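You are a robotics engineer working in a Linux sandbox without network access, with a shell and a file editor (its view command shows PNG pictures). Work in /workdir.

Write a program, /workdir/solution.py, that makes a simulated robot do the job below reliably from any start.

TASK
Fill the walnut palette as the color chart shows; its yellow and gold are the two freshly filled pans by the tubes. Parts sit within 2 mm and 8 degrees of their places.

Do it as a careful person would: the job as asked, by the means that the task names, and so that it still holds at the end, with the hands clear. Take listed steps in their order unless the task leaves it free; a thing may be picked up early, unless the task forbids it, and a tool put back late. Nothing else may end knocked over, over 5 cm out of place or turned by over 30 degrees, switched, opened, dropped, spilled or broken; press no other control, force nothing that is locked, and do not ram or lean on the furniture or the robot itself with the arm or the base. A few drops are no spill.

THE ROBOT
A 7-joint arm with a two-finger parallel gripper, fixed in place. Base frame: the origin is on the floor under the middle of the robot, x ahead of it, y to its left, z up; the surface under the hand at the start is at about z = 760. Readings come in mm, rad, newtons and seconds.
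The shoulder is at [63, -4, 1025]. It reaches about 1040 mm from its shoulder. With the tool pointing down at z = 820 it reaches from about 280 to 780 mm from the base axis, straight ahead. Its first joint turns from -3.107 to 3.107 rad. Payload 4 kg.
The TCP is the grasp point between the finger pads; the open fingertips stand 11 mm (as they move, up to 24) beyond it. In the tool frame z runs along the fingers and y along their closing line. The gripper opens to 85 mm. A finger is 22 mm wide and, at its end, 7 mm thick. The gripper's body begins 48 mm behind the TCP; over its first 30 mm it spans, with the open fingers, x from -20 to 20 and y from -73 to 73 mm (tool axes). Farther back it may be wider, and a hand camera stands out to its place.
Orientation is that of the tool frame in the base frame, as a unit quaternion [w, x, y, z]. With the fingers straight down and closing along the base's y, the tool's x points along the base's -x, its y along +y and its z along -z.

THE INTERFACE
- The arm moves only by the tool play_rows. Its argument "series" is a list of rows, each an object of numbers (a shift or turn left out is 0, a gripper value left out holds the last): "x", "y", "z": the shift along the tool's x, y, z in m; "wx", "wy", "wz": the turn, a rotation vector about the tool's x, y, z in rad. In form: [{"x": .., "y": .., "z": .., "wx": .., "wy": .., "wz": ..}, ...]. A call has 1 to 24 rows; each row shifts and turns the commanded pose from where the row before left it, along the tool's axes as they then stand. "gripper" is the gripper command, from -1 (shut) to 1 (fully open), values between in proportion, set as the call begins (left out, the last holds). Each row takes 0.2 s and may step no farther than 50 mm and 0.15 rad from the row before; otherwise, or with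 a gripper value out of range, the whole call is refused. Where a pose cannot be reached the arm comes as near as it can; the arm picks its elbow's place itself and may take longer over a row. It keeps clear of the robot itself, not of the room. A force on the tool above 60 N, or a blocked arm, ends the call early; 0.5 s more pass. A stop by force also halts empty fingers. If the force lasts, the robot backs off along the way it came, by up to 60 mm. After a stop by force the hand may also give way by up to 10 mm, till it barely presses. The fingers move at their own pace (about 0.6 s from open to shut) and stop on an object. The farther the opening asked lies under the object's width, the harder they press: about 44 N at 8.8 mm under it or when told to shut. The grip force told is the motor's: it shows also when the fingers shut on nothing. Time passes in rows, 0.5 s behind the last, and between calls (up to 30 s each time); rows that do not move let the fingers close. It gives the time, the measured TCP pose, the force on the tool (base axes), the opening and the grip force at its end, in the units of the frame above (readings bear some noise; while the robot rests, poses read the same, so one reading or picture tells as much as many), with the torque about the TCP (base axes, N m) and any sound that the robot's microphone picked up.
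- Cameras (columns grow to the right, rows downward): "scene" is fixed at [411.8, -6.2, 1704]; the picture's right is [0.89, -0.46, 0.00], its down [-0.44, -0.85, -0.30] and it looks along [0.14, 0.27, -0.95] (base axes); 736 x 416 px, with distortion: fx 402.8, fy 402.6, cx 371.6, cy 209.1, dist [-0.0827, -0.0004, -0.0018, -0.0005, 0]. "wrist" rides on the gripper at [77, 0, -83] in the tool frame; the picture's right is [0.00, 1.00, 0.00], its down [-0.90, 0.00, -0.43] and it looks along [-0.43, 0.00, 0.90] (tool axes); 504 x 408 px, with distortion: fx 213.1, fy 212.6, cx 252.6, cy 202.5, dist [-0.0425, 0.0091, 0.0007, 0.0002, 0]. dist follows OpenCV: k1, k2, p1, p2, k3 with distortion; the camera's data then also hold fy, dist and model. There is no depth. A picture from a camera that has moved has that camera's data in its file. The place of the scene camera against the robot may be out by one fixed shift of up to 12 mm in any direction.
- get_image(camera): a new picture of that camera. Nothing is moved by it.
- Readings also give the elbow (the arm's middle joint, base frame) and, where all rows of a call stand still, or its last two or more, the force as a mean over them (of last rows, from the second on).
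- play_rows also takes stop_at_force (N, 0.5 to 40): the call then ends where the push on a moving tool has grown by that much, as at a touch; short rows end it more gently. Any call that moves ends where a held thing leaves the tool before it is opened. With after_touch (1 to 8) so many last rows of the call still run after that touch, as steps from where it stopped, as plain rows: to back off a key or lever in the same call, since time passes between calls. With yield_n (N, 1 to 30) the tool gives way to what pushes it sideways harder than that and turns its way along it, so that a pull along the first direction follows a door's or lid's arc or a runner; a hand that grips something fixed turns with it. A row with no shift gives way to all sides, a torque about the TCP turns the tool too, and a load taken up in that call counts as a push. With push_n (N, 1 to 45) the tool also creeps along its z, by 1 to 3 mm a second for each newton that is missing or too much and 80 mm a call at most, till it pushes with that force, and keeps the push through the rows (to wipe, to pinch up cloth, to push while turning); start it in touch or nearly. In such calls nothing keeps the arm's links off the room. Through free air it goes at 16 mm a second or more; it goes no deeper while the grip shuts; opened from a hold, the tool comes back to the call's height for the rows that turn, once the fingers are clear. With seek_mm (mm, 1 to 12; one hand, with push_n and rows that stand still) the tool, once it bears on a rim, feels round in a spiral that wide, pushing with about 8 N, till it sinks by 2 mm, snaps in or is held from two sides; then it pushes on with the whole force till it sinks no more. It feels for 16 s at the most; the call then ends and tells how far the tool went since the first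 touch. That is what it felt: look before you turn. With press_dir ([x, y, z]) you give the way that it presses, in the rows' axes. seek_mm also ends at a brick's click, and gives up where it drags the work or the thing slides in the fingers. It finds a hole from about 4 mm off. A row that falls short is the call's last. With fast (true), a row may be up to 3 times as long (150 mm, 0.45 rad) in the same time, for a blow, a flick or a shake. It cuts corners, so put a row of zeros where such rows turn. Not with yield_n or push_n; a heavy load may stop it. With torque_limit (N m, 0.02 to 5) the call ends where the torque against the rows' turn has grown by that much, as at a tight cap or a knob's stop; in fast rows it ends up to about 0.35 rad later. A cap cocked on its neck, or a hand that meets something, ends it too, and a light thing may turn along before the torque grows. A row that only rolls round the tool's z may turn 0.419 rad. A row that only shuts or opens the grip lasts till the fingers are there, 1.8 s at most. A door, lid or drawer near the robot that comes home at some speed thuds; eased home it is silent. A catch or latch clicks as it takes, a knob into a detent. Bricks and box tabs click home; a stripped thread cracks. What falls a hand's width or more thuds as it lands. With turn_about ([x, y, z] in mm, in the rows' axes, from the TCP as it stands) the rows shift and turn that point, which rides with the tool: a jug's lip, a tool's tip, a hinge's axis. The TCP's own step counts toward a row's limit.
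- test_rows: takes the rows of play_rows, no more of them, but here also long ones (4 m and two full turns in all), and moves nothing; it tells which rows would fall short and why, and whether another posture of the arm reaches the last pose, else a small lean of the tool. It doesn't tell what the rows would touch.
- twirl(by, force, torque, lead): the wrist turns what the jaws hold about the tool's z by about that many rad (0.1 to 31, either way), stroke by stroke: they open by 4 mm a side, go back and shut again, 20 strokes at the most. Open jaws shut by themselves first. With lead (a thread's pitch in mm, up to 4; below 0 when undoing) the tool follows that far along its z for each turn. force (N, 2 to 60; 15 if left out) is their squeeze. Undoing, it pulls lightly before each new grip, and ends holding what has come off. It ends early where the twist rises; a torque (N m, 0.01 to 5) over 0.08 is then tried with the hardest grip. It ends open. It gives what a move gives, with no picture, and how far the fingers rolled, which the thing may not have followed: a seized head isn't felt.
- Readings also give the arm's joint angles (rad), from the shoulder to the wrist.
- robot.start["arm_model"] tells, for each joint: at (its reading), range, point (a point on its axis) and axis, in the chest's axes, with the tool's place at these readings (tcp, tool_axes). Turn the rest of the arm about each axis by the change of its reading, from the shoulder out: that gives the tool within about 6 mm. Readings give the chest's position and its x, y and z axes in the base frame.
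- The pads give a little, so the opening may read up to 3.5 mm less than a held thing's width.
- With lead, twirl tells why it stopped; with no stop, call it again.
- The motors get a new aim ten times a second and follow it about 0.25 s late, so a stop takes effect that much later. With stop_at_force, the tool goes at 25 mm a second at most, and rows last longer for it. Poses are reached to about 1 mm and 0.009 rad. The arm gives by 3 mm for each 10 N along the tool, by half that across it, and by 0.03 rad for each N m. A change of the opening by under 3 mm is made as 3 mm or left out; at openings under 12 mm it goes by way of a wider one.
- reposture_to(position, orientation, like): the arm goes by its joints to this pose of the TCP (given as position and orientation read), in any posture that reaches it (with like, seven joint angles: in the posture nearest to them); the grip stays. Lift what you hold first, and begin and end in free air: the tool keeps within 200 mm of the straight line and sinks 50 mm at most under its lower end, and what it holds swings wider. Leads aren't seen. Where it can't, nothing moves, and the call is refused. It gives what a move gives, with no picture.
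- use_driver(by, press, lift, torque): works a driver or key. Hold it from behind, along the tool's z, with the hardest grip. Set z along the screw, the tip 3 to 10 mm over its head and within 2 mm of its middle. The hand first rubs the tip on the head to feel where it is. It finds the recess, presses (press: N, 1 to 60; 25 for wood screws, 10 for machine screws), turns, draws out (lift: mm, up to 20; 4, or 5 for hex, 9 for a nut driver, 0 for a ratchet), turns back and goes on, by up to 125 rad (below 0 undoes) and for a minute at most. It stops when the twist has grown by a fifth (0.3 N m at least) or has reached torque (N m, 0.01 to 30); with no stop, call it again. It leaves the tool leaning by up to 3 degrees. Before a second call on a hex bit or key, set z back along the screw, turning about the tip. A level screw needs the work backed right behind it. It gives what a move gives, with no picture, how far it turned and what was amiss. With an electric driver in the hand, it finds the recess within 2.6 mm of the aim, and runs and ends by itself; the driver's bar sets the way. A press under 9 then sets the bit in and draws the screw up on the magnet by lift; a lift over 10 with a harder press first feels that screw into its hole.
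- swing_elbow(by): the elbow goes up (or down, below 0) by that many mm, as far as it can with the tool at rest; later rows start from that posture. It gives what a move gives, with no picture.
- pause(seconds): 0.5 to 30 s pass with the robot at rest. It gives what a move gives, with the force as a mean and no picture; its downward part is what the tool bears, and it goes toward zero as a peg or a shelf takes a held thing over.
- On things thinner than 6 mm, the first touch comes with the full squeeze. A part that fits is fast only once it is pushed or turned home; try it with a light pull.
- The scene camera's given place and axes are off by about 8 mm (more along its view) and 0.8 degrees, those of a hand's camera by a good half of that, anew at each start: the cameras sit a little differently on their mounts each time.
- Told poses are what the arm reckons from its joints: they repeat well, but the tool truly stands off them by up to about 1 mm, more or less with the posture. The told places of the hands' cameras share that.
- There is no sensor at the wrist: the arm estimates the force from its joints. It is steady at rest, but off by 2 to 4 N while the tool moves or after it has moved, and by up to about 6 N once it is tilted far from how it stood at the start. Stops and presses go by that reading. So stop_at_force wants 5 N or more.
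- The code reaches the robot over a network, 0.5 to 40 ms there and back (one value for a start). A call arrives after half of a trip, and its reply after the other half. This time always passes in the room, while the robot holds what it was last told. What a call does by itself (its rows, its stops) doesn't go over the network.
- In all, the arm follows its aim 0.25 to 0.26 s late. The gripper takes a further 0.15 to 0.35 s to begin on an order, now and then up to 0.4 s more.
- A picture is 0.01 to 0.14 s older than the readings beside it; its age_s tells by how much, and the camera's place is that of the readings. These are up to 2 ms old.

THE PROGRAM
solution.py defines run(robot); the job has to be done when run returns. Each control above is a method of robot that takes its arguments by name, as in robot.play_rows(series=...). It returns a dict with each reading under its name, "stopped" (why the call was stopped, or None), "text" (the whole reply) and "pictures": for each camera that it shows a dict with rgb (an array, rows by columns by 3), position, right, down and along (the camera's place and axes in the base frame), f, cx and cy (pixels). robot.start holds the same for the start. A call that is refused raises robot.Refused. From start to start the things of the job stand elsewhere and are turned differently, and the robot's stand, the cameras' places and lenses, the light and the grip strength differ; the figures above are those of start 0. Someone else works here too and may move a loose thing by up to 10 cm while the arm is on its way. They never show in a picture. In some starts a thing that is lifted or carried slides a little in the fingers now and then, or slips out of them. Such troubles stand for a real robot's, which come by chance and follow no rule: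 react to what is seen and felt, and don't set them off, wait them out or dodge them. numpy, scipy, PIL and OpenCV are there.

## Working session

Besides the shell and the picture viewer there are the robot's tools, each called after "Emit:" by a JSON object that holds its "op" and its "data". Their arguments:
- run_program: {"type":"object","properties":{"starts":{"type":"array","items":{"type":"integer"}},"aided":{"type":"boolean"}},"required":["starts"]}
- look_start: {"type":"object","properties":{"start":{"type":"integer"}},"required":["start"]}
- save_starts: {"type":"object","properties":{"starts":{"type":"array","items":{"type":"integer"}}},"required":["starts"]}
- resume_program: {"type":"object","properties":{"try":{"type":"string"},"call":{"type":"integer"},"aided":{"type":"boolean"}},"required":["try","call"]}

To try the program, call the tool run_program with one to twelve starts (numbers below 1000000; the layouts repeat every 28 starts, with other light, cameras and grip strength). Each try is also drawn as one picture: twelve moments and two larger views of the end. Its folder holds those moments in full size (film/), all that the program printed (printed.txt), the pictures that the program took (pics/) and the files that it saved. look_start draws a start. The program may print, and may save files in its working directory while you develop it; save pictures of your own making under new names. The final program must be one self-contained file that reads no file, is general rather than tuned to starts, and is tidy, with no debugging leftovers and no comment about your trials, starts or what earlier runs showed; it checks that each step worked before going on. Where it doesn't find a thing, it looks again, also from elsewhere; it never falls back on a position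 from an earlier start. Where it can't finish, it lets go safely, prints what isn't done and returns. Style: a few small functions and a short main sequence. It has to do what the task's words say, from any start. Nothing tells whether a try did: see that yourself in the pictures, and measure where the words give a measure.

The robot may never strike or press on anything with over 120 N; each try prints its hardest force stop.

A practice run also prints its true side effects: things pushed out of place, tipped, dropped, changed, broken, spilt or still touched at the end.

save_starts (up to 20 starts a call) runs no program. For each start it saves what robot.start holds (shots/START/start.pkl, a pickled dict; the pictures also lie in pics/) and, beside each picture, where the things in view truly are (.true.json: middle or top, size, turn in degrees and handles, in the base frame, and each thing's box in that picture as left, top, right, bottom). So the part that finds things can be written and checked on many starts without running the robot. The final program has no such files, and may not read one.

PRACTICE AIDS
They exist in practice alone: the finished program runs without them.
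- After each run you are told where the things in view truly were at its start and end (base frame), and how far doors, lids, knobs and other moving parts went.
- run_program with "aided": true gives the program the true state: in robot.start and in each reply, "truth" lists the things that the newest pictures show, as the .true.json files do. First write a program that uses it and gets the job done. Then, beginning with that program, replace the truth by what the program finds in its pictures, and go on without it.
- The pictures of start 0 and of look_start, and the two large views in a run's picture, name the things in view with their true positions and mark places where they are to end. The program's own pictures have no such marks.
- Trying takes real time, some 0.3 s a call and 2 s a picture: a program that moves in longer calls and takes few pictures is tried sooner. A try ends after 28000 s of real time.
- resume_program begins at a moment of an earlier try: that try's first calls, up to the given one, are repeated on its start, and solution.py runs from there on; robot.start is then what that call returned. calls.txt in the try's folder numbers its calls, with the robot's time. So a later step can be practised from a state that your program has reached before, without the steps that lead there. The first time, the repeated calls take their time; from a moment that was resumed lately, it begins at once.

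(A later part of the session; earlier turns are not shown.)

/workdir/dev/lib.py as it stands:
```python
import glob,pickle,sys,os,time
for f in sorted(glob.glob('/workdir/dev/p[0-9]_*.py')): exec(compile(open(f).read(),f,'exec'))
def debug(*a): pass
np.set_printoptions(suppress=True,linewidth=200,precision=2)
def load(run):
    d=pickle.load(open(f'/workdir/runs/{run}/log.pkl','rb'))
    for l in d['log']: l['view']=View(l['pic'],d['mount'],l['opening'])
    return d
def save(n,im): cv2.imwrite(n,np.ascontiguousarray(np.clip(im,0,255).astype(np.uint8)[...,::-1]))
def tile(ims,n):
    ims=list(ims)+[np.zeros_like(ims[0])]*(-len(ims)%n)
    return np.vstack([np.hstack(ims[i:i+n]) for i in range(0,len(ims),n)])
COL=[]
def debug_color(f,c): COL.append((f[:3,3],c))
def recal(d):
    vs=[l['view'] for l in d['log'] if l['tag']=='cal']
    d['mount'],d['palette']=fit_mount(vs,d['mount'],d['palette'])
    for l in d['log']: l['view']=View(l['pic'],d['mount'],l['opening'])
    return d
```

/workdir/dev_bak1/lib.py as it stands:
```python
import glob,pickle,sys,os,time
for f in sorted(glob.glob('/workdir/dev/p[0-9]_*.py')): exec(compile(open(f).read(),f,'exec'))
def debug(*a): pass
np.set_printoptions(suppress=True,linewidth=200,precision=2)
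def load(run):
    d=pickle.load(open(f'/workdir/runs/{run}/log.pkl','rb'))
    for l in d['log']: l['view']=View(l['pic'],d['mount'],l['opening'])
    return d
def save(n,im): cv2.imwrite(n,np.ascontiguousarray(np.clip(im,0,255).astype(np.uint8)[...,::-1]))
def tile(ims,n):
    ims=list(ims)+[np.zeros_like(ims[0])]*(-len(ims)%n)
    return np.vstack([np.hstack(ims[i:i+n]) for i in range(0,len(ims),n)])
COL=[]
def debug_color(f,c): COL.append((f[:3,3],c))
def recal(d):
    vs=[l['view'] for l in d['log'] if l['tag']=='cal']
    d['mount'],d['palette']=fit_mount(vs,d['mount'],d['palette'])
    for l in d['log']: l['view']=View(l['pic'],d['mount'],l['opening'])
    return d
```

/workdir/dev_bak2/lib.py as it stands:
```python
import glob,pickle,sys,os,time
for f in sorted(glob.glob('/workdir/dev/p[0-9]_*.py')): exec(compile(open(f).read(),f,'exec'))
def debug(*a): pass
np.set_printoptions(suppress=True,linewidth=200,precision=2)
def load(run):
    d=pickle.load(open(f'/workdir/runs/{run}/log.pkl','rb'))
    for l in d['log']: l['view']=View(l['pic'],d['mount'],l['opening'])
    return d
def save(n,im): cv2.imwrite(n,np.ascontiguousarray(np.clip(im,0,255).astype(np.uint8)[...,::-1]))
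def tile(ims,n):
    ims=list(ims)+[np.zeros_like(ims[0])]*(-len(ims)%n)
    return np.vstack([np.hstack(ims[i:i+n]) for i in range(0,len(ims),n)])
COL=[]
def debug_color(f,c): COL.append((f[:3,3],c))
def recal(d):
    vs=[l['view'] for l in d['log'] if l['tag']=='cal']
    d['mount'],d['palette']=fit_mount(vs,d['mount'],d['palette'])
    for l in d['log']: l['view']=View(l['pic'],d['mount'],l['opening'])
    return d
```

Emit:
{"op": "run_program", "data": {"starts": [40,43,44,48,49,50,51,52,53,54,55,72], "aided": true}}

```text
start 40: the program ran to its end; ended at 708 s after 528 calls; force stops 0; side effects: none; picture: runs/030_start40/film.png
truly, at the start (base frame, mm): arylide yellow deep half pan middle [564.0, 417.0, 765.0], turned -128.0 degrees; quinacridone gold half pan middle [628.0, 430.0, 765.0], turned 57.0 degrees; scarlet half pan middle [691.0, 183.0, 771.0], turned 46.0 degrees; rose half pan middle [388.0, 395.0, 771.0], turned 42.0 degrees; violet half pan middle [755.0, 119.0, 771.0], turned 43.0 degrees; cobalt half pan middle [584.0, 35.0, 770.0], turned -174.0 degrees; olive half pan middle [402.0, 496.0, 771.0], turned 3.0 degrees; slate half pan middle [349.0, 303.0, 771.0], turned -21.0 degrees; lemon whole pan middle [736.0, 65.0, 771.0], turned -74.0 degrees; orange whole pan middle [433.0, 441.0, 771.0], turned 42.0 degrees; crimson whole pan middle [646.0, 137.0, 771.0], turned 48.0 degrees; prussian whole pan middle [322.0, 429.0, 771.0], turned -6.0 degrees; turquoise whole pan middle [631.0, 59.0, 771.0], turned 37.0 degrees; emerald whole pan middle [341.0, 349.0, 771.0], turned 51.0 degrees; chestnut whole pan middle [465.0, 409.0, 771.0], turned 36.0 degrees; black whole pan middle [678.0, 106.0, 771.0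], turned 54.0 degrees
truly, at the end (base frame, mm): arylide yellow deep half pan middle [511.0, 371.0, 782.0], turned -134.0 degrees; quinacridone gold half pan middle [527.0, 356.0, 782.0], turned -134.0 degrees; scarlet half pan middle [542.0, 341.0, 782.0], turned -135.0 degrees; rose half pan middle [558.0, 325.0, 782.0], turned -134.0 degrees; violet half pan middle [573.0, 310.0, 782.0], turned 45.0 degrees; cobalt half pan middle [589.0, 294.0, 782.0], turned -134.0 degrees; olive half pan middle [604.0, 278.0, 782.0], turned 45.0 degrees; slate half pan middle [620.0, 263.0, 782.0], turned 45.0 degrees; lemon whole pan middle [482.0, 343.0, 782.0], turned -135.0 degrees; orange whole pan middle [498.0, 328.0, 782.0], turned -135.0 degrees; crimson whole pan middle [513.0, 312.0, 782.0], turned 45.0 degrees; prussian whole pan middle [529.0, 296.0, 782.0], turned -134.0 degrees; turquoise whole pan middle [544.0, 281.0, 782.0], turned 45.0 degrees; emerald whole pan middle [560.0, 265.0, 782.0], turned -134.0 degrees; chestnut whole pan middle [576.0, 250.0, 782.0], turned 45.0 degrees; black whole pan middle [591.0, 235.0, 782.0], turned -134.0 degrees
The palette is filled.

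start 43: the program ran to its end; ended at 772 s after 567 calls; force stops 0; side effects: none; picture: runs/030_start43/film.png
truly, at the start (base frame, mm): arylide yellow deep half pan middle [564.0, -39.0, 765.0], turned -144.0 degrees; quinacridone gold half pan middle [598.0, -90.0, 765.0], turned 12.0 degrees; scarlet half pan middle [468.0, -310.0, 771.0], turned 1.0 degrees; rose half pan middle [404.0, 55.0, 771.0], turned -3.0 degrees; violet half pan middle [455.0, -434.0, 769.0], turned -85.0 degrees; cobalt half pan middle [349.0, -275.0, 771.0], turned -170.0 degrees; olive half pan middle [497.0, 118.0, 771.0], turned -108.0 degrees; slate half pan middle [338.0, 10.0, 771.0], turned 2.0 degrees; lemon whole pan middle [368.0, -437.0, 769.0], turned 22.0 degrees; orange whole pan middle [468.0, 55.0, 771.0], turned -3.0 degrees; crimson whole pan middle [384.0, -316.0, 771.0], turned -23.0 degrees; prussian whole pan middle [406.0, 125.0, 771.0], turned 66.0 degrees; turquoise whole pan middle [302.0, -398.0, 771.0], turned -56.0 degrees; emerald whole pan middle [308.0, 74.0, 771.0], turned -4.0 degrees; chestnut whole pan middle [506.0, 11.0, 770.0], turned 161.0 degrees; black whole pan middle [404.0, -355.0, 771.0], turned 9.0 degrees
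truly, at the end (base frame, mm): arylide yellow deep half pan middle [473.0, -49.0, 782.0], turned 179.0 degrees; quinacridone gold half pan middle [473.0, -71.0, 782.0], turned 180.0 degrees; scarlet half pan middle [474.0, -93.0, 782.0], turned 0.0 degrees; rose half pan middle [473.0, -115.0, 782.0], turned 180.0 degrees; violet half pan middle [474.0, -137.0, 782.0], turned 0.0 degrees; cobalt half pan middle [474.0, -160.0, 782.0], turned 0.0 degrees; olive half pan middle [475.0, -181.0, 782.0], turned 0.0 degrees; slate half pan middle [474.0, -202.0, 782.0], turned -180.0 degrees; lemon whole pan middle [433.0, -48.0, 782.0], turned 0.0 degrees; orange whole pan middle [435.0, -71.0, 782.0], turned -180.0 degrees; crimson whole pan middle [434.0, -93.0, 782.0], turned 0.0 degrees; prussian whole pan middle [434.0, -115.0, 782.0], turned 0.0 degrees; turquoise whole pan middle [434.0, -137.0, 782.0], turned 0.0 degrees; emerald whole pan middle [433.0, -160.0, 782.0], turned 0.0 degrees; chestnut whole pan middle [433.0, -181.0, 782.0], turned -180.0 degrees; black whole pan middle [434.0, -203.0, 782.0], turned 179.0 degrees
The palette is filled.

start 44: the program ran to its end; ended at 747 s after 563 calls; force stops 0; side effects: none; picture: runs/030_start44/film.png
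truly, at the start (base frame, mm): arylide yellow deep half pan middle [541.0, -162.0, 765.0], turned 176.0 degrees; quinacridone gold half pan middle [560.0, -11.0, 765.0], turned 14.0 degrees; scarlet half pan middle [446.0, -310.0, 771.0], turned 66.0 degrees; rose half pan middle [404.0, 55.0, 771.0], turned -3.0 degrees; violet half pan middle [509.0, -415.0, 771.0], turned -142.0 degrees; cobalt half pan middle [287.0, -335.0, 770.0], turned 107.0 degrees; olive half pan middle [468.0, 100.0, 771.0], turned 9.0 degrees; slate half pan middle [323.0, 1.0, 771.0], turned 177.0 degrees; lemon whole pan middle [427.0, -417.0, 771.0], turned -1.0 degrees; orange whole pan middle [468.0, 55.0, 771.0], turned -3.0 degrees; crimson whole pan middle [404.0, -310.0, 771.0], turned 3.0 degrees; prussian whole pan middle [387.0, 119.0, 771.0], turned 117.0 degrees; turquoise whole pan middle [323.0, -384.0, 771.0], turned -50.0 degrees; emerald whole pan middle [316.0, 64.0, 771.0], turned 155.0 degrees; chestnut whole pan middle [491.0, 15.0, 771.0], turned 163.0 degrees; black whole pan middle [404.0, -355.0, 771.0], turned 9.0 degrees
truly, at the end (base frame, mm): arylide yellow deep half pan middle [474.0, -50.0, 782.0], turned 180.0 degrees; quinacridone gold half pan middle [473.0, -71.0, 782.0], turned 0.0 degrees; scarlet half pan middle [474.0, -93.0, 782.0], turned 0.0 degrees; rose half pan middle [474.0, -115.0, 782.0], turned -180.0 degrees; violet half pan middle [474.0, -138.0, 782.0], turned 180.0 degrees; cobalt half pan middle [474.0, -160.0, 782.0], turned -180.0 degrees; olive half pan middle [474.0, -181.0, 782.0], turned 0.0 degrees; slate half pan middle [474.0, -203.0, 782.0], turned 0.0 degrees; lemon whole pan middle [434.0, -49.0, 782.0], turned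 -1.0 degrees; orange whole pan middle [434.0, -71.0, 782.0], turned -179.0 degrees; crimson whole pan middle [434.0, -93.0, 782.0], turned 0.0 degrees; prussian whole pan middle [434.0, -115.0, 782.0], turned 0.0 degrees; turquoise whole pan middle [433.0, -137.0, 782.0], turned 0.0 degrees; emerald whole pan middle [433.0, -160.0, 782.0], turned -180.0 degrees; chestnut whole pan middle [434.0, -182.0, 782.0], turned -180.0 degrees; black whole pan middle [434.0, -202.0, 782.0], turned 180.0 degrees
The palette is filled.

start 48: the program ran to its end; ended at 685 s after 531 calls; force stops 0; side effects: none; picture: runs/030_start48/film.png
truly, at the start (base frame, mm): arylide yellow deep half pan middle [522.0, 447.0, 765.0], turned -117.0 degrees; quinacridone gold half pan middle [588.0, 404.0, 765.0], turned 80.0 degrees; scarlet half pan middle [656.0, 218.0, 771.0], turned 46.0 degrees; rose half pan middle [348.0, 411.0, 771.0], turned 105.0 degrees; violet half pan middle [761.0, 139.0, 768.0], turned -11.0 degrees; cobalt half pan middle [564.0, 126.0, 771.0], turned 43.0 degrees; olive half pan middle [336.0, 526.0, 770.0], turned 8.0 degrees; slate half pan middle [338.0, 352.0, 771.0], turned 47.0 degrees; lemon whole pan middle [638.0, 77.0, 771.0], turned 36.0 degrees; orange whole pan middle [398.0, 476.0, 771.0], turned 42.0 degrees; crimson whole pan middle [611.0, 173.0, 771.0], turned 48.0 degrees; prussian whole pan middle [306.0, 462.0, 771.0], turned 28.0 degrees; turquoise whole pan middle [581.0, 82.0, 771.0], turned -131.0 degrees; emerald whole pan middle [253.0, 372.0, 771.0], turned -23.0 degrees; chestnut whole pan middle [430.0, 444.0, 771.0], turned 36.0 degrees; black whole pan middle [643.0, 141.0, 771.0], turned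 54.0 degrees
truly, at the end (base frame, mm): arylide yellow deep half pan middle [475.0, 407.0, 782.0], turned -134.0 degrees; quinacridone gold half pan middle [491.0, 391.0, 782.0], turned 45.0 degrees; scarlet half pan middle [507.0, 375.0, 782.0], turned 45.0 degrees; rose half pan middle [522.0, 360.0, 782.0], turned 45.0 degrees; violet half pan middle [537.0, 344.0, 782.0], turned -135.0 degrees; cobalt half pan middle [553.0, 329.0, 782.0], turned -135.0 degrees; olive half pan middle [569.0, 313.0, 782.0], turned 45.0 degrees; slate half pan middle [585.0, 298.0, 782.0], turned 45.0 degrees; lemon whole pan middle [447.0, 378.0, 782.0], turned 45.0 degrees; orange whole pan middle [462.0, 362.0, 782.0], turned -135.0 degrees; crimson whole pan middle [478.0, 347.0, 782.0], turned 45.0 degrees; prussian whole pan middle [494.0, 331.0, 782.0], turned -135.0 degrees; turquoise whole pan middle [509.0, 316.0, 782.0], turned -135.0 degrees; emerald whole pan middle [525.0, 301.0, 782.0], turned 46.0 degrees; chestnut whole pan middle [541.0, 285.0, 782.0], turned 46.0 degrees; black whole pan middle [556.0, 270.0, 782.0], turned -135.0 degrees
violet: it does not go into its place
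The palette is filled.

start 49: the program ran to its end; ended at 706 s after 519 calls; force stops 0; side effects: none; picture: runs/030_start49/film.png
truly, at the start (base frame, mm): arylide yellow deep half pan middle [492.0, 338.0, 765.0], turned 41.0 degrees; quinacridone gold half pan middle [540.0, 310.0, 765.0], turned -162.0 degrees; scarlet half pan middle [656.0, 77.0, 771.0], turned 46.0 degrees; rose half pan middle [353.0, 289.0, 771.0], turned 42.0 degrees; violet half pan middle [758.0, 2.0, 769.0], turned 159.0 degrees; cobalt half pan middle [566.0, -27.0, 771.0], turned -30.0 degrees; olive half pan middle [382.0, 381.0, 771.0], turned 84.0 degrees; slate half pan middle [305.0, 165.0, 768.0], turned -146.0 degrees; lemon whole pan middle [656.0, -74.0, 771.0], turned -102.0 degrees; orange whole pan middle [398.0, 335.0, 771.0], turned 42.0 degrees; crimson whole pan middle [611.0, 31.0, 771.0], turned 48.0 degrees; prussian whole pan middle [294.0, 287.0, 771.0], turned 24.0 degrees; turquoise whole pan middle [596.0, -47.0, 771.0], turned 37.0 degrees; emerald whole pan middle [275.0, 237.0, 771.0], turned -77.0 degrees; chestnut whole pan middle [430.0, 303.0, 771.0], turned 36.0 degrees; black whole pan middle [643.0, 0.0, 771.0], turned 54.0 degrees
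truly, at the end (base frame, mm): arylide yellow deep half pan middle [475.0, 266.0, 782.0], turned 46.0 degrees; quinacridone gold half pan middle [491.0, 250.0, 782.0], turned 46.0 degrees; scarlet half pan middle [507.0, 234.0, 782.0], turned 45.0 degrees; rose half pan middle [523.0, 219.0, 782.0], turned -136.0 degrees; violet half pan middle [538.0, 204.0, 782.0], turned -135.0 degrees; cobalt half pan middle [554.0, 187.0, 782.0], turned 44.0 degrees; olive half pan middle [569.0, 171.0, 782.0], turned -135.0 degrees; slate half pan middle [585.0, 156.0, 782.0], turned 45.0 degrees; lemon whole pan middle [447.0, 237.0, 782.0], turned -135.0 degrees; orange whole pan middle [463.0, 221.0, 782.0], turned 46.0 degrees; crimson whole pan middle [479.0, 206.0, 782.0], turned 46.0 degrees; prussian whole pan middle [494.0, 190.0, 782.0], turned 45.0 degrees; turquoise whole pan middle [510.0, 175.0, 782.0], turned 45.0 degrees; emerald whole pan middle [526.0, 159.0, 782.0], turned 45.0 degrees; chestnut whole pan middle [541.0, 144.0, 782.0], turned 45.0 degrees; black whole pan middle [556.0, 128.0, 782.0], turned -135.0 degrees
The palette is filled.

start 50: the program ran to its end; ended at 681 s after 510 calls; force stops 0; side effects: none; picture: runs/030_start50/film.png
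truly, at the start (base frame, mm): arylide yellow deep half pan middle [542.0, 17.0, 765.0], turned 140.0 degrees; quinacridone gold half pan middle [562.0, -94.0, 765.0], turned -120.0 degrees; scarlet half pan middle [468.0, -260.0, 771.0], turned 1.0 degrees; rose half pan middle [404.0, 105.0, 771.0], turned -3.0 degrees; violet half pan middle [468.0, -350.0, 771.0], turned -2.0 degrees; cobalt half pan middle [358.0, -290.0, 771.0], turned 62.0 degrees; olive half pan middle [504.0, 176.0, 770.0], turned -4.0 degrees; slate half pan middle [338.0, 60.0, 771.0], turned 2.0 degrees; lemon whole pan middle [404.0, -350.0, 771.0], turned 3.0 degrees; orange whole pan middle [453.0, 133.0, 771.0], turned 8.0 degrees; crimson whole pan middle [404.0, -260.0, 771.0], turned 3.0 degrees; prussian whole pan middle [404.0, 150.0, 771.0], turned -7.0 degrees; turquoise whole pan middle [318.0, -324.0, 771.0], turned -83.0 degrees; emerald whole pan middle [281.0, 124.0, 769.0], turned 119.0 degrees; chestnut whole pan middle [472.0, 90.0, 771.0], turned -63.0 degrees; black whole pan middle [404.0, -305.0, 771.0], turned 9.0 degrees
truly, at the end (base frame, mm): arylide yellow deep half pan middle [474.0, 1.0, 782.0], turned 1.0 degrees; quinacridone gold half pan middle [474.0, -21.0, 782.0], turned -179.0 degrees; scarlet half pan middle [474.0, -43.0, 782.0], turned 0.0 degrees; rose half pan middle [474.0, -65.0, 782.0], turned -179.0 degrees; violet half pan middle [474.0, -87.0, 782.0], turned 0.0 degrees; cobalt half pan middle [474.0, -109.0, 782.0], turned -179.0 degrees; olive half pan middle [474.0, -131.0, 782.0], turned 0.0 degrees; slate half pan middle [474.0, -153.0, 782.0], turned 2.0 degrees; lemon whole pan middle [434.0, 1.0, 782.0], turned 1.0 degrees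; orange whole pan middle [433.0, -21.0, 782.0], turned -180.0 degrees; crimson whole pan middle [434.0, -43.0, 782.0], turned 1.0 degrees; prussian whole pan middle [433.0, -65.0, 782.0], turned -180.0 degrees; turquoise whole pan middle [433.0, -87.0, 782.0], turned -179.0 degrees; emerald whole pan middle [434.0, -109.0, 782.0], turned -179.0 degrees; chestnut whole pan middle [434.0, -131.0, 782.0], turned 1.0 degrees; black whole pan middle [434.0, -153.0, 782.0], turned -179.0 degrees
The palette is filled.

start 51: the program ran to its end; ended at 719 s after 542 calls; force stops 0; side effects: none; picture: runs/030_start51/film.png
truly, at the start (base frame, mm): arylide yellow deep half pan middle [518.0, 342.0, 765.0], turned -8.0 degrees; quinacridone gold half pan middle [522.0, 394.0, 765.0], turned 57.0 degrees; scarlet half pan middle [609.0, 161.0, 771.0], turned 0.0 degrees; rose half pan middle [282.0, 360.0, 771.0], turned 42.0 degrees; violet half pan middle [649.0, 83.0, 771.0], turned 43.0 degrees; cobalt half pan middle [471.0, 78.0, 771.0], turned -123.0 degrees; olive half pan middle [316.0, 468.0, 770.0], turned -72.0 degrees; slate half pan middle [233.0, 234.0, 768.0], turned -76.0 degrees; lemon whole pan middle [614.0, 21.0, 771.0], turned 81.0 degrees; orange whole pan middle [310.0, 402.0, 771.0], turned 151.0 degrees; crimson whole pan middle [540.0, 102.0, 771.0], turned 48.0 degrees; prussian whole pan middle [250.0, 392.0, 771.0], turned 38.0 degrees; turquoise whole pan middle [541.0, 19.0, 771.0], turned -94.0 degrees; emerald whole pan middle [194.0, 308.0, 771.0], turned -58.0 degrees; chestnut whole pan middle [359.0, 373.0, 771.0], turned 36.0 degrees; black whole pan middle [572.0, 70.0, 771.0], turned 54.0 degrees
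truly, at the end (base frame, mm): arylide yellow deep half pan middle [405.0, 336.0, 782.0], turned -135.0 degrees; quinacridone gold half pan middle [420.0, 320.0, 782.0], turned -134.0 degrees; scarlet half pan middle [436.0, 305.0, 782.0], turned -135.0 degrees; rose half pan middle [452.0, 289.0, 782.0], turned -135.0 degrees; violet half pan middle [468.0, 274.0, 782.0], turned 45.0 degrees; cobalt half pan middle [483.0, 257.0, 782.0], turned 45.0 degrees; olive half pan middle [498.0, 242.0, 782.0], turned 45.0 degrees; slate half pan middle [514.0, 226.0, 782.0], turned 45.0 degrees; lemon whole pan middle [376.0, 308.0, 782.0], turned 45.0 degrees; orange whole pan middle [392.0, 292.0, 782.0], turned 45.0 degrees; crimson whole pan middle [408.0, 276.0, 782.0], turned 46.0 degrees; prussian whole pan middle [423.0, 261.0, 782.0], turned -135.0 degrees; turquoise whole pan middle [439.0, 245.0, 782.0], turned -135.0 degrees; emerald whole pan middle [455.0, 229.0, 782.0], turned 45.0 degrees; chestnut whole pan middle [470.0, 214.0, 782.0], turned 46.0 degrees; black whole pan middle [485.0, 198.0, 782.0], turned -135.0 degrees
The palette is filled.

start 52: the program ran to its end; ended at 835 s after 638 calls; force stops 0; side effects: none; picture: runs/030_start52/film.png
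truly, at the start (base frame, mm): arylide yellow deep half pan middle [547.0, 430.0, 765.0], turned -169.0 degrees; quinacridone gold half pan middle [586.0, 398.0, 765.0], turned 105.0 degrees; scarlet half pan middle [691.0, 193.0, 771.0], turned -51.0 degrees; rose half pan middle [388.0, 395.0, 771.0], turned 42.0 degrees; violet half pan middle [755.0, 119.0, 771.0], turned 43.0 degrees; cobalt half pan middle [575.0, 53.0, 771.0], turned -12.0 degrees; olive half pan middle [370.0, 475.0, 771.0], turned 172.0 degrees; slate half pan middle [373.0, 317.0, 771.0], turned 47.0 degrees; lemon whole pan middle [698.0, 3.0, 769.0], turned -11.0 degrees; orange whole pan middle [433.0, 441.0, 771.0], turned 42.0 degrees; crimson whole pan middle [646.0, 137.0, 771.0], turned 48.0 degrees; prussian whole pan middle [356.0, 427.0, 771.0], turned 38.0 degrees; turquoise whole pan middle [631.0, 59.0, 771.0], turned 37.0 degrees; emerald whole pan middle [312.0, 313.0, 771.0], turned -49.0 degrees; chestnut whole pan middle [465.0, 409.0, 771.0], turned 36.0 degrees; black whole pan middle [678.0, 106.0, 771.0], turned 54.0 degrees
truly, at the end (base frame, mm): arylide yellow deep half pan middle [511.0, 371.0, 782.0], turned 44.0 degrees; quinacridone gold half pan middle [527.0, 356.0, 782.0], turned -135.0 degrees; scarlet half pan middle [542.0, 340.0, 782.0], turned -135.0 degrees; rose half pan middle [558.0, 324.0, 782.0], turned -136.0 degrees; violet half pan middle [573.0, 309.0, 782.0], turned 44.0 degrees; cobalt half pan middle [589.0, 293.0, 782.0], turned 44.0 degrees; olive half pan middle [605.0, 278.0, 782.0], turned -136.0 degrees; slate half pan middle [620.0, 262.0, 782.0], turned -134.0 degrees; lemon whole pan middle [483.0, 343.0, 782.0], turned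 45.0 degrees; orange whole pan middle [498.0, 327.0, 782.0], turned -135.0 degrees; crimson whole pan middle [514.0, 312.0, 782.0], turned 44.0 degrees; prussian whole pan middle [529.0, 296.0, 782.0], turned -135.0 degrees; turquoise whole pan middle [545.0, 280.0, 782.0], turned 45.0 degrees; emerald whole pan middle [560.0, 265.0, 782.0], turned 45.0 degrees; chestnut whole pan middle [576.0, 249.0, 782.0], turned 45.0 degrees; black whole pan middle [592.0, 234.0, 782.0], turned -135.0 degrees
gold: it is not seen in its place
gold: the fingers did not close on it
gold: the fingers did not close on it
gold: the fingers met something on their way down
The palette is filled.

start 53: the program ran to its end; ended at 695 s after 522 calls; force stops 0; side effects: none; picture: runs/030_start53/film.png
truly, at the start (base frame, mm): arylide yellow deep half pan middle [538.0, 301.0, 765.0], turned -67.0 degrees; quinacridone gold half pan middle [477.0, 401.0, 765.0], turned 15.0 degrees; scarlet half pan middle [615.0, 163.0, 771.0], turned 142.0 degrees; rose half pan middle [282.0, 360.0, 771.0], turned 42.0 degrees; violet half pan middle [651.0, 33.0, 769.0], turned -120.0 degrees; cobalt half pan middle [457.0, 45.0, 771.0], turned -159.0 degrees; olive half pan middle [284.0, 411.0, 771.0], turned 136.0 degrees; slate half pan middle [267.0, 247.0, 771.0], turned 109.0 degrees; lemon whole pan middle [604.0, 38.0, 771.0], turned 48.0 degrees; orange whole pan middle [327.0, 405.0, 771.0], turned 42.0 degrees; crimson whole pan middle [540.0, 102.0, 771.0], turned 48.0 degrees; prussian whole pan middle [250.0, 392.0, 771.0], turned 38.0 degrees; turquoise whole pan middle [515.0, -30.0, 771.0], turned -102.0 degrees; emerald whole pan middle [199.0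, 286.0, 771.0], turned 0.0 degrees; chestnut whole pan middle [359.0, 373.0, 771.0], turned 36.0 degrees; black whole pan middle [572.0, 70.0, 771.0], turned 54.0 degrees
truly, at the end (base frame, mm): arylide yellow deep half pan middle [405.0, 336.0, 782.0], turned -133.0 degrees; quinacridone gold half pan middle [420.0, 320.0, 782.0], turned -134.0 degrees; scarlet half pan middle [436.0, 305.0, 782.0], turned 46.0 degrees; rose half pan middle [452.0, 290.0, 782.0], turned -135.0 degrees; violet half pan middle [467.0, 274.0, 782.0], turned -135.0 degrees; cobalt half pan middle [482.0, 258.0, 782.0], turned 45.0 degrees; olive half pan middle [499.0, 242.0, 782.0], turned -135.0 degrees; slate half pan middle [514.0, 227.0, 782.0], turned -135.0 degrees; lemon whole pan middle [377.0, 308.0, 782.0], turned 46.0 degrees; orange whole pan middle [392.0, 292.0, 782.0], turned -135.0 degrees; crimson whole pan middle [407.0, 276.0, 782.0], turned 45.0 degrees; prussian whole pan middle [423.0, 261.0, 782.0], turned -134.0 degrees; turquoise whole pan middle [439.0, 246.0, 782.0], turned -135.0 degrees; emerald whole pan middle [455.0, 229.0, 782.0], turned 46.0 degrees; chestnut whole pan middle [470.0, 214.0, 782.0], turned 46.0 degrees; black whole pan middle [485.0, 199.0, 782.0], turned -135.0 degrees
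The palette is filled.

start 54: the program ran to its end; ended at 820 s after 587 calls; force stops 0; side effects: none; picture: runs/030_start54/film.png
truly, at the start (base frame, mm): arylide yellow deep half pan middle [477.0, 427.0, 765.0], turned 83.0 degrees; quinacridone gold half pan middle [425.0, 477.0, 765.0], turned 105.0 degrees; scarlet half pan middle [573.0, 275.0, 771.0], turned 173.0 degrees; rose half pan middle [247.0, 466.0, 771.0], turned 42.0 degrees; violet half pan middle [598.0, 191.0, 771.0], turned 77.0 degrees; cobalt half pan middle [446.0, 110.0, 771.0], turned 121.0 degrees; olive half pan middle [247.0, 578.0, 770.0], turned 20.0 degrees; slate half pan middle [232.0, 388.0, 771.0], turned 47.0 degrees; lemon whole pan middle [606.0, 130.0, 769.0], turned 147.0 degrees; orange whole pan middle [280.0, 528.0, 771.0], turned -152.0 degrees; crimson whole pan middle [505.0, 208.0, 771.0], turned 48.0 degrees; prussian whole pan middle [188.0, 523.0, 769.0], turned -11.0 degrees; turquoise whole pan middle [490.0, 130.0, 771.0], turned 37.0 degrees; emerald whole pan middle [183.0, 404.0, 771.0], turned 157.0 degrees; chestnut whole pan middle [337.0, 487.0, 771.0], turned -121.0 degrees; black whole pan middle [537.0, 176.0, 771.0], turned 54.0 degrees
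truly, at the end (base frame, mm): arylide yellow deep half pan middle [369.0, 442.0, 782.0], turned 44.0 degrees; quinacridone gold half pan middle [385.0, 427.0, 782.0], turned 45.0 degrees; scarlet half pan middle [400.0, 412.0, 782.0], turned 45.0 degrees; rose half pan middle [416.0, 396.0, 782.0], turned -135.0 degrees; violet half pan middle [432.0, 381.0, 782.0], turned -135.0 degrees; cobalt half pan middle [447.0, 364.0, 782.0], turned -135.0 degrees; olive half pan middle [463.0, 348.0, 782.0], turned 45.0 degrees; slate half pan middle [478.0, 333.0, 782.0], turned 45.0 degrees; lemon whole pan middle [341.0, 414.0, 782.0], turned -135.0 degrees; orange whole pan middle [356.0, 398.0, 782.0], turned 45.0 degrees; crimson whole pan middle [372.0, 383.0, 782.0], turned 45.0 degrees; prussian whole pan middle [387.0, 367.0, 782.0], turned -135.0 degrees; turquoise whole pan middle [403.0, 352.0, 782.0], turned 45.0 degrees; emerald whole pan middle [419.0, 335.0, 782.0], turned -135.0 degrees; chestnut whole pan middle [434.0, 321.0, 782.0], turned -135.0 degrees; black whole pan middle [450.0, 305.0, 782.0], turned -135.0 degrees
The palette is filled.

start 55: the program ran to its end; ended at 748 s after 559 calls; force stops 0; side effects: none; picture: runs/030_start55/film.png
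truly, at the start (base frame, mm): arylide yellow deep half pan middle [451.0, 391.0, 765.0], turned -137.0 degrees; quinacridone gold half pan middle [451.0, 465.0, 765.0], turned 57.0 degrees; scarlet half pan middle [515.0, 218.0, 771.0], turned 46.0 degrees; rose half pan middle [241.0, 453.0, 771.0], turned -95.0 degrees; violet half pan middle [578.0, 154.0, 771.0], turned 43.0 degrees; cobalt half pan middle [429.0, 148.0, 771.0], turned -11.0 degrees; olive half pan middle [225.0, 508.0, 771.0], turned 54.0 degrees; slate half pan middle [146.0, 321.0, 768.0], turned -68.0 degrees; lemon whole pan middle [554.0, 117.0, 771.0], turned -111.0 degrees; orange whole pan middle [274.0, 512.0, 769.0], turned 138.0 degrees; crimson whole pan middle [469.0, 173.0, 771.0], turned 48.0 degrees; prussian whole pan middle [196.0, 487.0, 771.0], turned 123.0 degrees; turquoise whole pan middle [428.0, 58.0, 771.0], turned 79.0 degrees; emerald whole pan middle [176.0, 405.0, 771.0], turned 56.0 degrees; chestnut whole pan middle [300.0, 451.0, 771.0], turned -142.0 degrees; black whole pan middle [501.0, 141.0, 771.0], turned 54.0 degrees
truly, at the end (base frame, mm): arylide yellow deep half pan middle [334.0, 407.0, 782.0], turned 45.0 degrees; quinacridone gold half pan middle [350.0, 392.0, 782.0], turned -135.0 degrees; scarlet half pan middle [365.0, 376.0, 782.0], turned 45.0 degrees; rose half pan middle [381.0, 361.0, 782.0], turned -135.0 degrees; violet half pan middle [396.0, 345.0, 782.0], turned 45.0 degrees; cobalt half pan middle [412.0, 329.0, 782.0], turned 45.0 degrees; olive half pan middle [428.0, 313.0, 782.0], turned 45.0 degrees; slate half pan middle [443.0, 297.0, 782.0], turned 44.0 degrees; lemon whole pan middle [306.0, 378.0, 782.0], turned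 45.0 degrees; orange whole pan middle [321.0, 363.0, 782.0], turned 45.0 degrees; crimson whole pan middle [337.0, 347.0, 782.0], turned 45.0 degrees; prussian whole pan middle [353.0, 332.0, 782.0], turned 45.0 degrees; turquoise whole pan middle [367.0, 316.0, 782.0], turned 45.0 degrees; emerald whole pan middle [383.0, 301.0, 782.0], turned 45.0 degrees; chestnut whole pan middle [399.0, 285.0, 782.0], turned -135.0 degrees; black whole pan middle [415.0, 269.0, 782.0], turned -135.0 degrees
The palette is filled.

start 72: the program ran to its end; ended at 868 s after 652 calls; force stops 0; side effects: none; picture: runs/030_start72/film.png
truly, at the start (base frame, mm): arylide yellow deep half pan middle [541.0, -162.0, 765.0], turned 176.0 degrees; quinacridone gold half pan middle [560.0, -11.0, 765.0], turned 14.0 degrees; scarlet half pan middle [446.0, -310.0, 771.0], turned 66.0 degrees; rose half pan middle [404.0, 55.0, 771.0], turned -3.0 degrees; violet half pan middle [509.0, -415.0, 771.0], turned -142.0 degrees; cobalt half pan middle [287.0, -335.0, 770.0], turned 107.0 degrees; olive half pan middle [468.0, 100.0, 771.0], turned 9.0 degrees; slate half pan middle [323.0, 1.0, 771.0], turned 177.0 degrees; lemon whole pan middle [427.0, -417.0, 771.0], turned -1.0 degrees; orange whole pan middle [468.0, 55.0, 771.0], turned -3.0 degrees; crimson whole pan middle [404.0, -310.0, 771.0], turned 3.0 degrees; prussian whole pan middle [387.0, 119.0, 771.0], turned 117.0 degrees; turquoise whole pan middle [323.0, -384.0, 771.0], turned -50.0 degrees; emerald whole pan middle [316.0, 64.0, 771.0], turned 155.0 degrees; chestnut whole pan middle [491.0, 15.0, 771.0], turned 163.0 degrees; black whole pan middle [404.0, -355.0, 771.0], turned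 9.0 degrees
truly, at the end (base frame, mm): arylide yellow deep half pan middle [474.0, -49.0, 782.0], turned -179.0 degrees; quinacridone gold half pan middle [473.0, -71.0, 782.0], turned 1.0 degrees; scarlet half pan middle [475.0, -93.0, 782.0], turned 0.0 degrees; rose half pan middle [474.0, -115.0, 782.0], turned 180.0 degrees; violet half pan middle [473.0, -136.0, 782.0], turned 0.0 degrees; cobalt half pan middle [475.0, -160.0, 782.0], turned 180.0 degrees; olive half pan middle [475.0, -181.0, 782.0], turned 0.0 degrees; slate half pan middle [473.0, -203.0, 782.0], turned -180.0 degrees; lemon whole pan middle [433.0, -49.0, 782.0], turned -180.0 degrees; orange whole pan middle [434.0, -71.0, 782.0], turned -180.0 degrees; crimson whole pan middle [434.0, -93.0, 782.0], turned 1.0 degrees; prussian whole pan middle [434.0, -115.0, 782.0], turned 1.0 degrees; turquoise whole pan middle [434.0, -137.0, 782.0], turned 0.0 degrees; emerald whole pan middle [434.0, -159.0, 782.0], turned -180.0 degrees; chestnut whole pan middle [434.0, -181.0, 782.0], turned -179.0 degrees; black whole pan middle [434.0, -204.0, 782.0], turned -180.0 degrees
buff: a move fell short (stopped in row 4: the held thing left the tool; the commanded pose is now the measured one)
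crimson: a move fell short (stopped in row 8: the held thing left the tool; the commanded pose is now the measured one)
The palette is filled.
```

```bash
cd /workdir; grep -n -A60 "insert gold" runs/030_start52/debug.txt | head -120
```

```text
196:[466 p98] insert gold [-0.2 -0.3 -0.2] 1.1 [-0. -1.  1.]
197-[467 p98]   MOVED arylide yellow deep half pan [511. 372. 782.] [505. 383. 787.] 0
198-[471 p99] follow [555.4 274.6] -45.01 0.92
199-[471 p99] seated gold [-1.9  1.5  0. ] 0.79 24
200-[471 p99] TROUBLE gold it is not seen in its place
201-[477 p100] follow [555.6 274.8] -44.98 0.93
202-[479 p101] follow [555.7 274.3] -44.91 0.91
203-[479 p101] seated scarlet [0.2 0.7 0. ] 1.0 24
204-[479 p101] seated lemon [-0.5  0.6  0. ] 1.0 36
205-[479 p101] seated orange [-0.6  0.3  0. ] 1.0 36
206-[479 p101] seated crimson [-0.7  0.6  0. ] 1.0 36
207-[479 p101] seated yellow [ 1.3 -0.5 -0. ] 0.62 24
208-[481 p102] follow [555.4 274.6] -44.92 0.89
209-[481 p102] seated rose [-0.4  0.1  0. ] 1.0 24
210-[481 p102] seated violet [-0.3  0.4  0. ] 1.0 24
211-[481 p102] seated cobalt [-0.4  0.2  0. ] 1.0 24
212-[481 p102] seated prussian [-0.1  0.6  0. ] 1.0 36
213-[481 p102] seated turquoise [-0.3  0.   0. ] 1.0 36
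214-[481 p102] seated emerald [-0.2  0.4  0. ] 1.0 36
215-[481 p102] seated brush [ 0.  -0.1  0. ] 1.0 23
216-[481 p102] seated yellow [ 1.6 -1.1  0. ] 0.58 24
217-[483 p103] follow [555.8 274.5] -44.93 0.9
218-[483 p103] seated buff [0.2 0.5 0. ] 1.0 17
219-[483 p103] seated slate [ 0.2 -0.1  0. ] 1.0 24
220-[483 p103] seated olive [-0.3  0.8  0. ] 1.0 24
221-[483 p103] seated chestnut [0.4 0.4 0. ] 1.0 36
222-[483 p103] seated black [ 0.1 -0.1  0. ] 1.0 36
223-[485 p104] follow [555.7 274.7] -44.96 0.98
224-[485 p104] seated mint [0.4 0.4 0. ] 1.0 24
225-[485 p104] seated dish [0.6 0.1 0. ] 1.0 40
226-[487 p105] sight yellow ('yellow', (1.8), array([-6., 12.]))
227-[489 p106] measure yellow [505.1 384.4 794. ] 4.6 1.0 48
228-[489 p106] grip yellow 0.0 [ 0.   0.  -4.3] True 1 0
229-[494 p106] held [ 0.5  0.5 -4.3] 19.1
230-[497 p107] follow [555.6 274.4] -44.95 0.97
231-[497 p107] drift yellow 0.35 0.0 6 true [[0.2, -1.0, -1.0, 1]]
232-[500 p107] insert yellow [ 0.3 -0.2 -0.5] 1.4 [ 2. -1.  2.]
233-[505 p108] follow [555.6 274.5] -44.95 0.93
234-[505 p108] seated yellow [-0.7  0.4  0. ] 1.0 24
235-[507 p109] sight gold ('gold', (2.2), array([0., 1.]))
236-[509 p110] measure gold [526.7 358.4 790.5] 9.9 0.9 48
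237-[511 p111] follow [555.6 274.8] -44.98 0.97
238-[513 p112] follow [555.8 274.2] -45.0 0.98
239-[513 p112] seated scarlet [0.  0.8 0. ] 1.0 24
240-[513 p112] seated lemon [-0.6  0.6  0. ] 1.0 36
241-[513 p112] seated orange [-0.7  0.3  0. ] 1.0 36
242-[513 p112] seated crimson [-0.7  0.6 -0. ] 1.0 36
243-[513 p112] seated yellow [-0.7  0.2  0. ] 1.0 24
244-[513 p112] seated gold [-0.2  0.7  0. ] 0.75 24
245-[515 p113] follow [555.4 274.6] -44.96 0.95
246-[515 p113] seated rose [-0.4  0.1  0. ] 1.0 24
247-[515 p113] seated violet [-0.3  0.3  0. ] 1.0 24
248-[515 p113] seated cobalt [-0.4  0.3  0. ] 1.0 24
249-[515 p113] seated prussian [-0.2  0.6 -0. ] 1.0 36
250-[515 p113] seated turquoise [-0.3  0.1  0. ] 1.0 36
251-[515 p113] seated emerald [-0.2  0.5  0. ] 1.0 36
252-[515 p113] seated brush [ 0.1 -0.2  0. ] 1.0 27
253-[515 p113] seated gold [-1.1  0.7  0. ] 0.79 24
254-[517 p114] follow [555.6 274.4] -44.99 0.95
255-[517 p114] seated buff [0.4 0.7 0. ] 1.0 19
256-[517 p114] seated slate [0.2 0.1 0. ] 0.79 24
--
363:[621 p142] insert gold [ 0.1 -0.6  0.1] 0.8 [-1.  2.  1.]
364-[626 p143] follow [555.7 274.2] -45.01 0.95
365-[626 p143] seated gold [-0.8  0.5  0. ] 1.0 24
366-[628 p144] follow [555.7 274.4] -45.02 0.99
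367-[630 p145] follow [556. 274.] -45.02 0.99
368-[630 p145] seated scarlet [-0.3  0.5  0. ] 1.0 24
369-[630 p145] seated lemon [-0.6  0.4  0. ] 1.0 36
370-[630 p145] seated orange [-0.8  0.2  0. ] 1.0 36
371-[630 p145] seated crimson [-0.4  0.3 -0. ] 1.0 36
372-[630 p145] seated yellow [-0.7  0.1  0. ] 1.0 24
373-[630 p145] seated gold [-0.8  0.7  0. ] 1.0 24
374-[632 p146] follow [555.8 274.4] -44.99 0.97
375-[632 p146] seated rose [-0.2 -0.   0. ] 1.0 24
376-[632 p146] seated violet [-0.   0.1  0. ] 1.0 24
377-[632 p146] seated cobalt [ 0.3 -0.   0. ] 1.0 24
378-[632 p146] seated prussian [-0.2  0.3  0. ] 1.0 36
379-[632 p146] seated turquoise [-0.1 -0.1  0. ] 1.0 36
380-[632 p146] seated emerald [-0.2  0.4  0. ] 1.0 36
381-[632 p146] seated brush [ 0.6 -0.4  0. ] 1.0 27
382-[634 p147] follow [555.7 274.5] -45.02 0.99
383-[634 p147] seated buff [0.8 0.4 0. ] 1.0 19
384-[634 p147] seated slate [ 0.1 -0.   0. ] 1.0 24
385-[634 p147] seated olive [-0.2  0.7  0. ] 1.0 24
386-[634 p147] seated chestnut [ 0.4 -0.   0. ] 1.0 36
387-[634 p147] seated black [ 0.2 -0.   0. ] 1.0 36
388-[636 p148] follow [555.6 274.6] -45.02 1.0
389-[636 p148] seated mint [1.  0.1 0. ] 1.0 24
390-[636 p148] seated dish [0.6 0.2 0. ] 1.0 40
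```

```bash
cd /workdir; grep -B12 -A22 "TROUBLE" runs/030_start48/debug.txt | head -80; cat /tmp/s11.py /tmp/c1.py
```

```text
[203 p46] follow [520.7 307.2] -44.99 0.86
[203 p46] seated olive [0.6 0.2 0. ] 1.0 24
[205 p47] sight violet ('violet', (3.7), array([ 1., -0.]))
[207 p48] measure violet [761.2 136.4 773.4] 9.9 0.88 48
[207 p48] grip violet 0.0 [-0.  0. -6.] True 2 0
[212 p48] held [-0.4 -0.1 -6.6] 19.9
[215 p49] follow [520.  307.3] -44.99 0.87
[215 p49] drift violet 0.21 1.0 6 true [[0.0, 0.9, -0.7, 16]]
[219 p49] insert violet [ 0.2 -0.4 -1.7] 3.3 [0. 1. 5.]
[222 p50] follow [520.1 307.2] -45.03 0.86
[222 p50] drift violet -0.71 0.17 6 true [[-0.3, 1.1, -0.2, 16]]
[226 p50] insert violet [ 0.1 -1.1 -2. ] 3.6 [1. 0. 5.]
[227 p50] TROUBLE violet it does not go into its place
[231 p51] spare 51.362793 -185.0 -37.0
[234 p51] down 3.3 [363.5 412.7 772.2] [ 0.7  0.8 -0.5  1.6  0.4  0.9 -0.5]
[239 p52] follow [520. 307.] -44.95 0.96
[241 p53] follow [521.  306.9] -44.97 0.92
[241 p53] seated scarlet [ 0.7 -0.2  0. ] 1.0 24
[243 p54] follow [520.6 306.9] -44.87 0.98
[243 p54] seated rose [-0.4 -0.3  0. ] 1.0 24
[243 p54] seated cobalt [-0.5  0.3  0. ] 1.0 24
[245 p55] follow [520.5 306.9] -44.94 0.94
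[245 p55] seated buff [0.9 0.4 0. ] 1.0 7
[245 p55] seated slate [0.4 0.2 0. ] 1.0 24
[245 p55] seated olive [0.8 0.1 0. ] 1.0 24
[247 p56] follow [520.4 307.1] -44.99 0.87
[247 p56] seated mint [ 0.1 -0.2  0. ] 1.0 24
[249 p57] sight violet ('violet', (1.0), array([1., 1.]))
[251 p58] measure violet [363.8 414.  776.2] 1.4 1.0 48
[251 p58] grip violet 0.0 [ 0. -0. -6.] True 0 0
[256 p58] held [-0.5 -0.5 -6.4] 19.2
[259 p59] follow [520.2 307. ] -44.98 0.85
[259 p59] drift violet -0.99 0.0 6 true [[-1.4, 0.6, 0.2, 0]]
[262 p59] insert violet [0.3 0.1 0.2] 1.3 [ 2. -0.  1.]
[267 p60] follow [520.2 306.8] -44.96 0.84
exec(open('/workdir/dev/lib.py').read())
d=load(sys.argv[1])
ii=[int(a) for a in sys.argv[2:]]
save('/tmp/a.png',tile([d['log'][i]['view'].rgb for i in ii],3))
import pickle,sys,numpy as np
np.set_printoptions(suppress=True,linewidth=200,precision=1)
d=pickle.load(open(f'/workdir/runs/{sys.argv[1]}/log.pkl','rb'))
a,b=int(sys.argv[2]),int(sys.argv[3]); keys=sys.argv[4:]
for n,p,q,w,f,F,st,tr in d['calls']:
    if a<=n<=b:
        print(n,np.array(p)-[0,0,23.7],round(w,1),round(f,1),np.array(F),(st or '')[:40],[(t['name'][:6],t['centre'],t.get('tilt'),t.get('turn')) for t in tr or [] if any(k in t['name'] for k in keys)])
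```

```bash
cd /workdir; sed -n 256,365p runs/030_start52/debug.txt | grep -v "seated\|follow"; python3 /tmp/c1.py 030_start52 455 472 aryl quin; python3 /tmp/s11.py 030_start52 98 99 106 110 116 124
```

```text
[521 p116] sight gold ('gold', (2.0), array([1., 1.]))
[523 p117] measure gold [527.1 358.4 791.2] 8.0 0.88 48
[523 p117] grip gold 3.1 [ 0.   0.  -4.3] True 3 0
[528 p117] held [ 0.8  2.2 -0.6] 10.3
[528 p117] TROUBLE gold the fingers did not close on it
[544 p123] sight gold ('gold', (2.4), array([-0., -1.]))
[546 p124] measure gold [527.6 357.7 791.9] 5.3 0.9 48
[546 p124] grip gold 3.1 [ 0.   0.  -4.3] True 3 0
[551 p124] held [ 0.1  1.6 -1.6] 9.9
[551 p124] TROUBLE gold the fingers did not close on it
[567 p130] sight gold ('gold', (2.5), array([-2., -1.]))
[569 p131] measure gold [525.2 355.9 791.4] 20.8 1.0 48
[569 p131] grip gold 4.7 [-7.   0.  -4.3] False 58 2
[574 p131] touched 3.6660103457805917
[574 p131] TROUBLE gold the fingers met something on their way down
[590 p137] sight gold ('gold', (2.8), array([0., 1.]))
[592 p138] measure gold [525.6 356.3 790.8] 19.4 1.0 48
[592 p138] grip gold 4.7 [ 7.   0.  -4.3] False 53 3
[597 p138] held [-8.1 -0.3 -1.2] 16.1
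[600 p139] spare 46.0 -210.0 -29.0
[602 p139] down 0.4 [387.4 402.1 773.5] [ 0.8  1.  -0.1  1.1  0.1  1.3 -0.2]
[607 p140] sight gold ('gold', (2.3), array([-0., -1.]))
[609 p141] measure gold [382.2 396.6 777.4] 2.3 1.0 48
[609 p141] grip gold 0.0 [ 0.   0.  -4.3] True 3 0
[614 p141] held [ 0.8  0.5 -4.3] 19.1
[618 p142] drift gold -0.47 0.5 6 true [[0.8, -1.0, -1.0, 1]]
[621 p142] insert gold [ 0.1 -0.6  0.1] 0.8 [-1.  2.  1.]
456 [586.8 399.6 803.9] 26.5 0.1 [-0.6 -0.2  1.3]  [('arylid', [511.0, 372.0, 782.0], 0, None), ('quinac', [586.0, 398.0, 765.0], 0, None)]
457 [585.8 400.1 779.7] 26.5 0.1 [-0.7 -0.2  0.8]  [('arylid', [511.0, 372.0, 782.0], 0, None), ('quinac', [586.0, 398.0, 765.0], 0, None)]
458 [585.5 400.1 774.5] 26.5 0.0 [-0.7  0.   1.3]  [('arylid', [511.0, 372.0, 782.0], 0, None), ('quinac', [586.0, 398.0, 765.0], 0, None)]
459 [585.8 399.3 766.6] 26.5 0.0 [-1.3  0.   1.4]  [('arylid', [511.0, 372.0, 782.0], 0, None), ('quinac', [586.0, 398.0, 765.0], 0, None)]
460 [585.7 399.3 766.6] 19.1 20.6 [-1.3  0.1  1.4]  [('arylid', [511.0, 372.0, 782.0], 0, None), ('quinac', [586.0, 398.0, 765.0], 0, None)]
461 [585.3 398.9 804.6] 19.1 20.9 [-0.4  0.3  1.5]  [('arylid', [511.0, 372.0, 782.0], 0, None), ('quinac', [585.0, 398.0, 803.0], 0, None)]
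462 [526.8 356.7 805. ] 19.1 20.5 [-1.3 -0.7  0.6]  [('arylid', [511.0, 372.0, 782.0], 0, None), ('quinac', [527.0, 356.0, 804.0], 0, None)]
464 [526.8 357.3 794.5] 19.1 20.7 [-0.4  0.   2.1]  [('arylid', [511.0, 372.0, 782.0], 0, None), ('quinac', [527.0, 356.0, 793.0], 0, None)]
465 [525.1 356.2 791.5] 19.1 21.3 [-1.1 -0.5  1.6]  [('arylid', [511.0, 372.0, 782.0], 0, None), ('quinac', [525.0, 355.0, 790.0], 0, None)]
466 [526.4 357.1 784.6] 19.1 20.8 [-0.1 -1.   1.2]  [('arylid', [511.0, 372.0, 782.0], 0, None), ('quinac', [526.0, 356.0, 783.0], 0, None)]
467 [527.1 356.9 784.7] 22.8 0.1 [-0.9 -1.3  1.7]  [('arylid', [505.0, 383.0, 787.0], 0, None), ('quinac', [528.0, 358.0, 785.0], 15, None)]
468 [527.1 356.9 784.7] 26.9 0.2 [-0.9 -1.4  1.7]  [('arylid', [505.0, 383.0, 787.0], 0, None), ('quinac', [528.0, 358.0, 785.0], 15, None)]
469 [527.2 356.7 803.4] 26.9 0.1 [-1.1  0.6 -0.4]  [('arylid', [505.0, 383.0, 787.0], 0, None), ('quinac', [528.0, 358.0, 785.0], 15, None)]
470 [527.  356.9 802.2] 85.1 0.1 [-2.2 -1.1 -0.6]  [('arylid', [505.0, 383.0, 787.0], 0, None), ('quinac', [528.0, 358.0, 785.0], 15, None)]
472 [527.  356.9 802.3] 85.1 0.1 [-2.3 -1.1 -0.6]  [('arylid', [505.0, 383.0, 787.0], 0, None), ('quinac', [528.0, 358.0, 785.0], 15, None)]
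```

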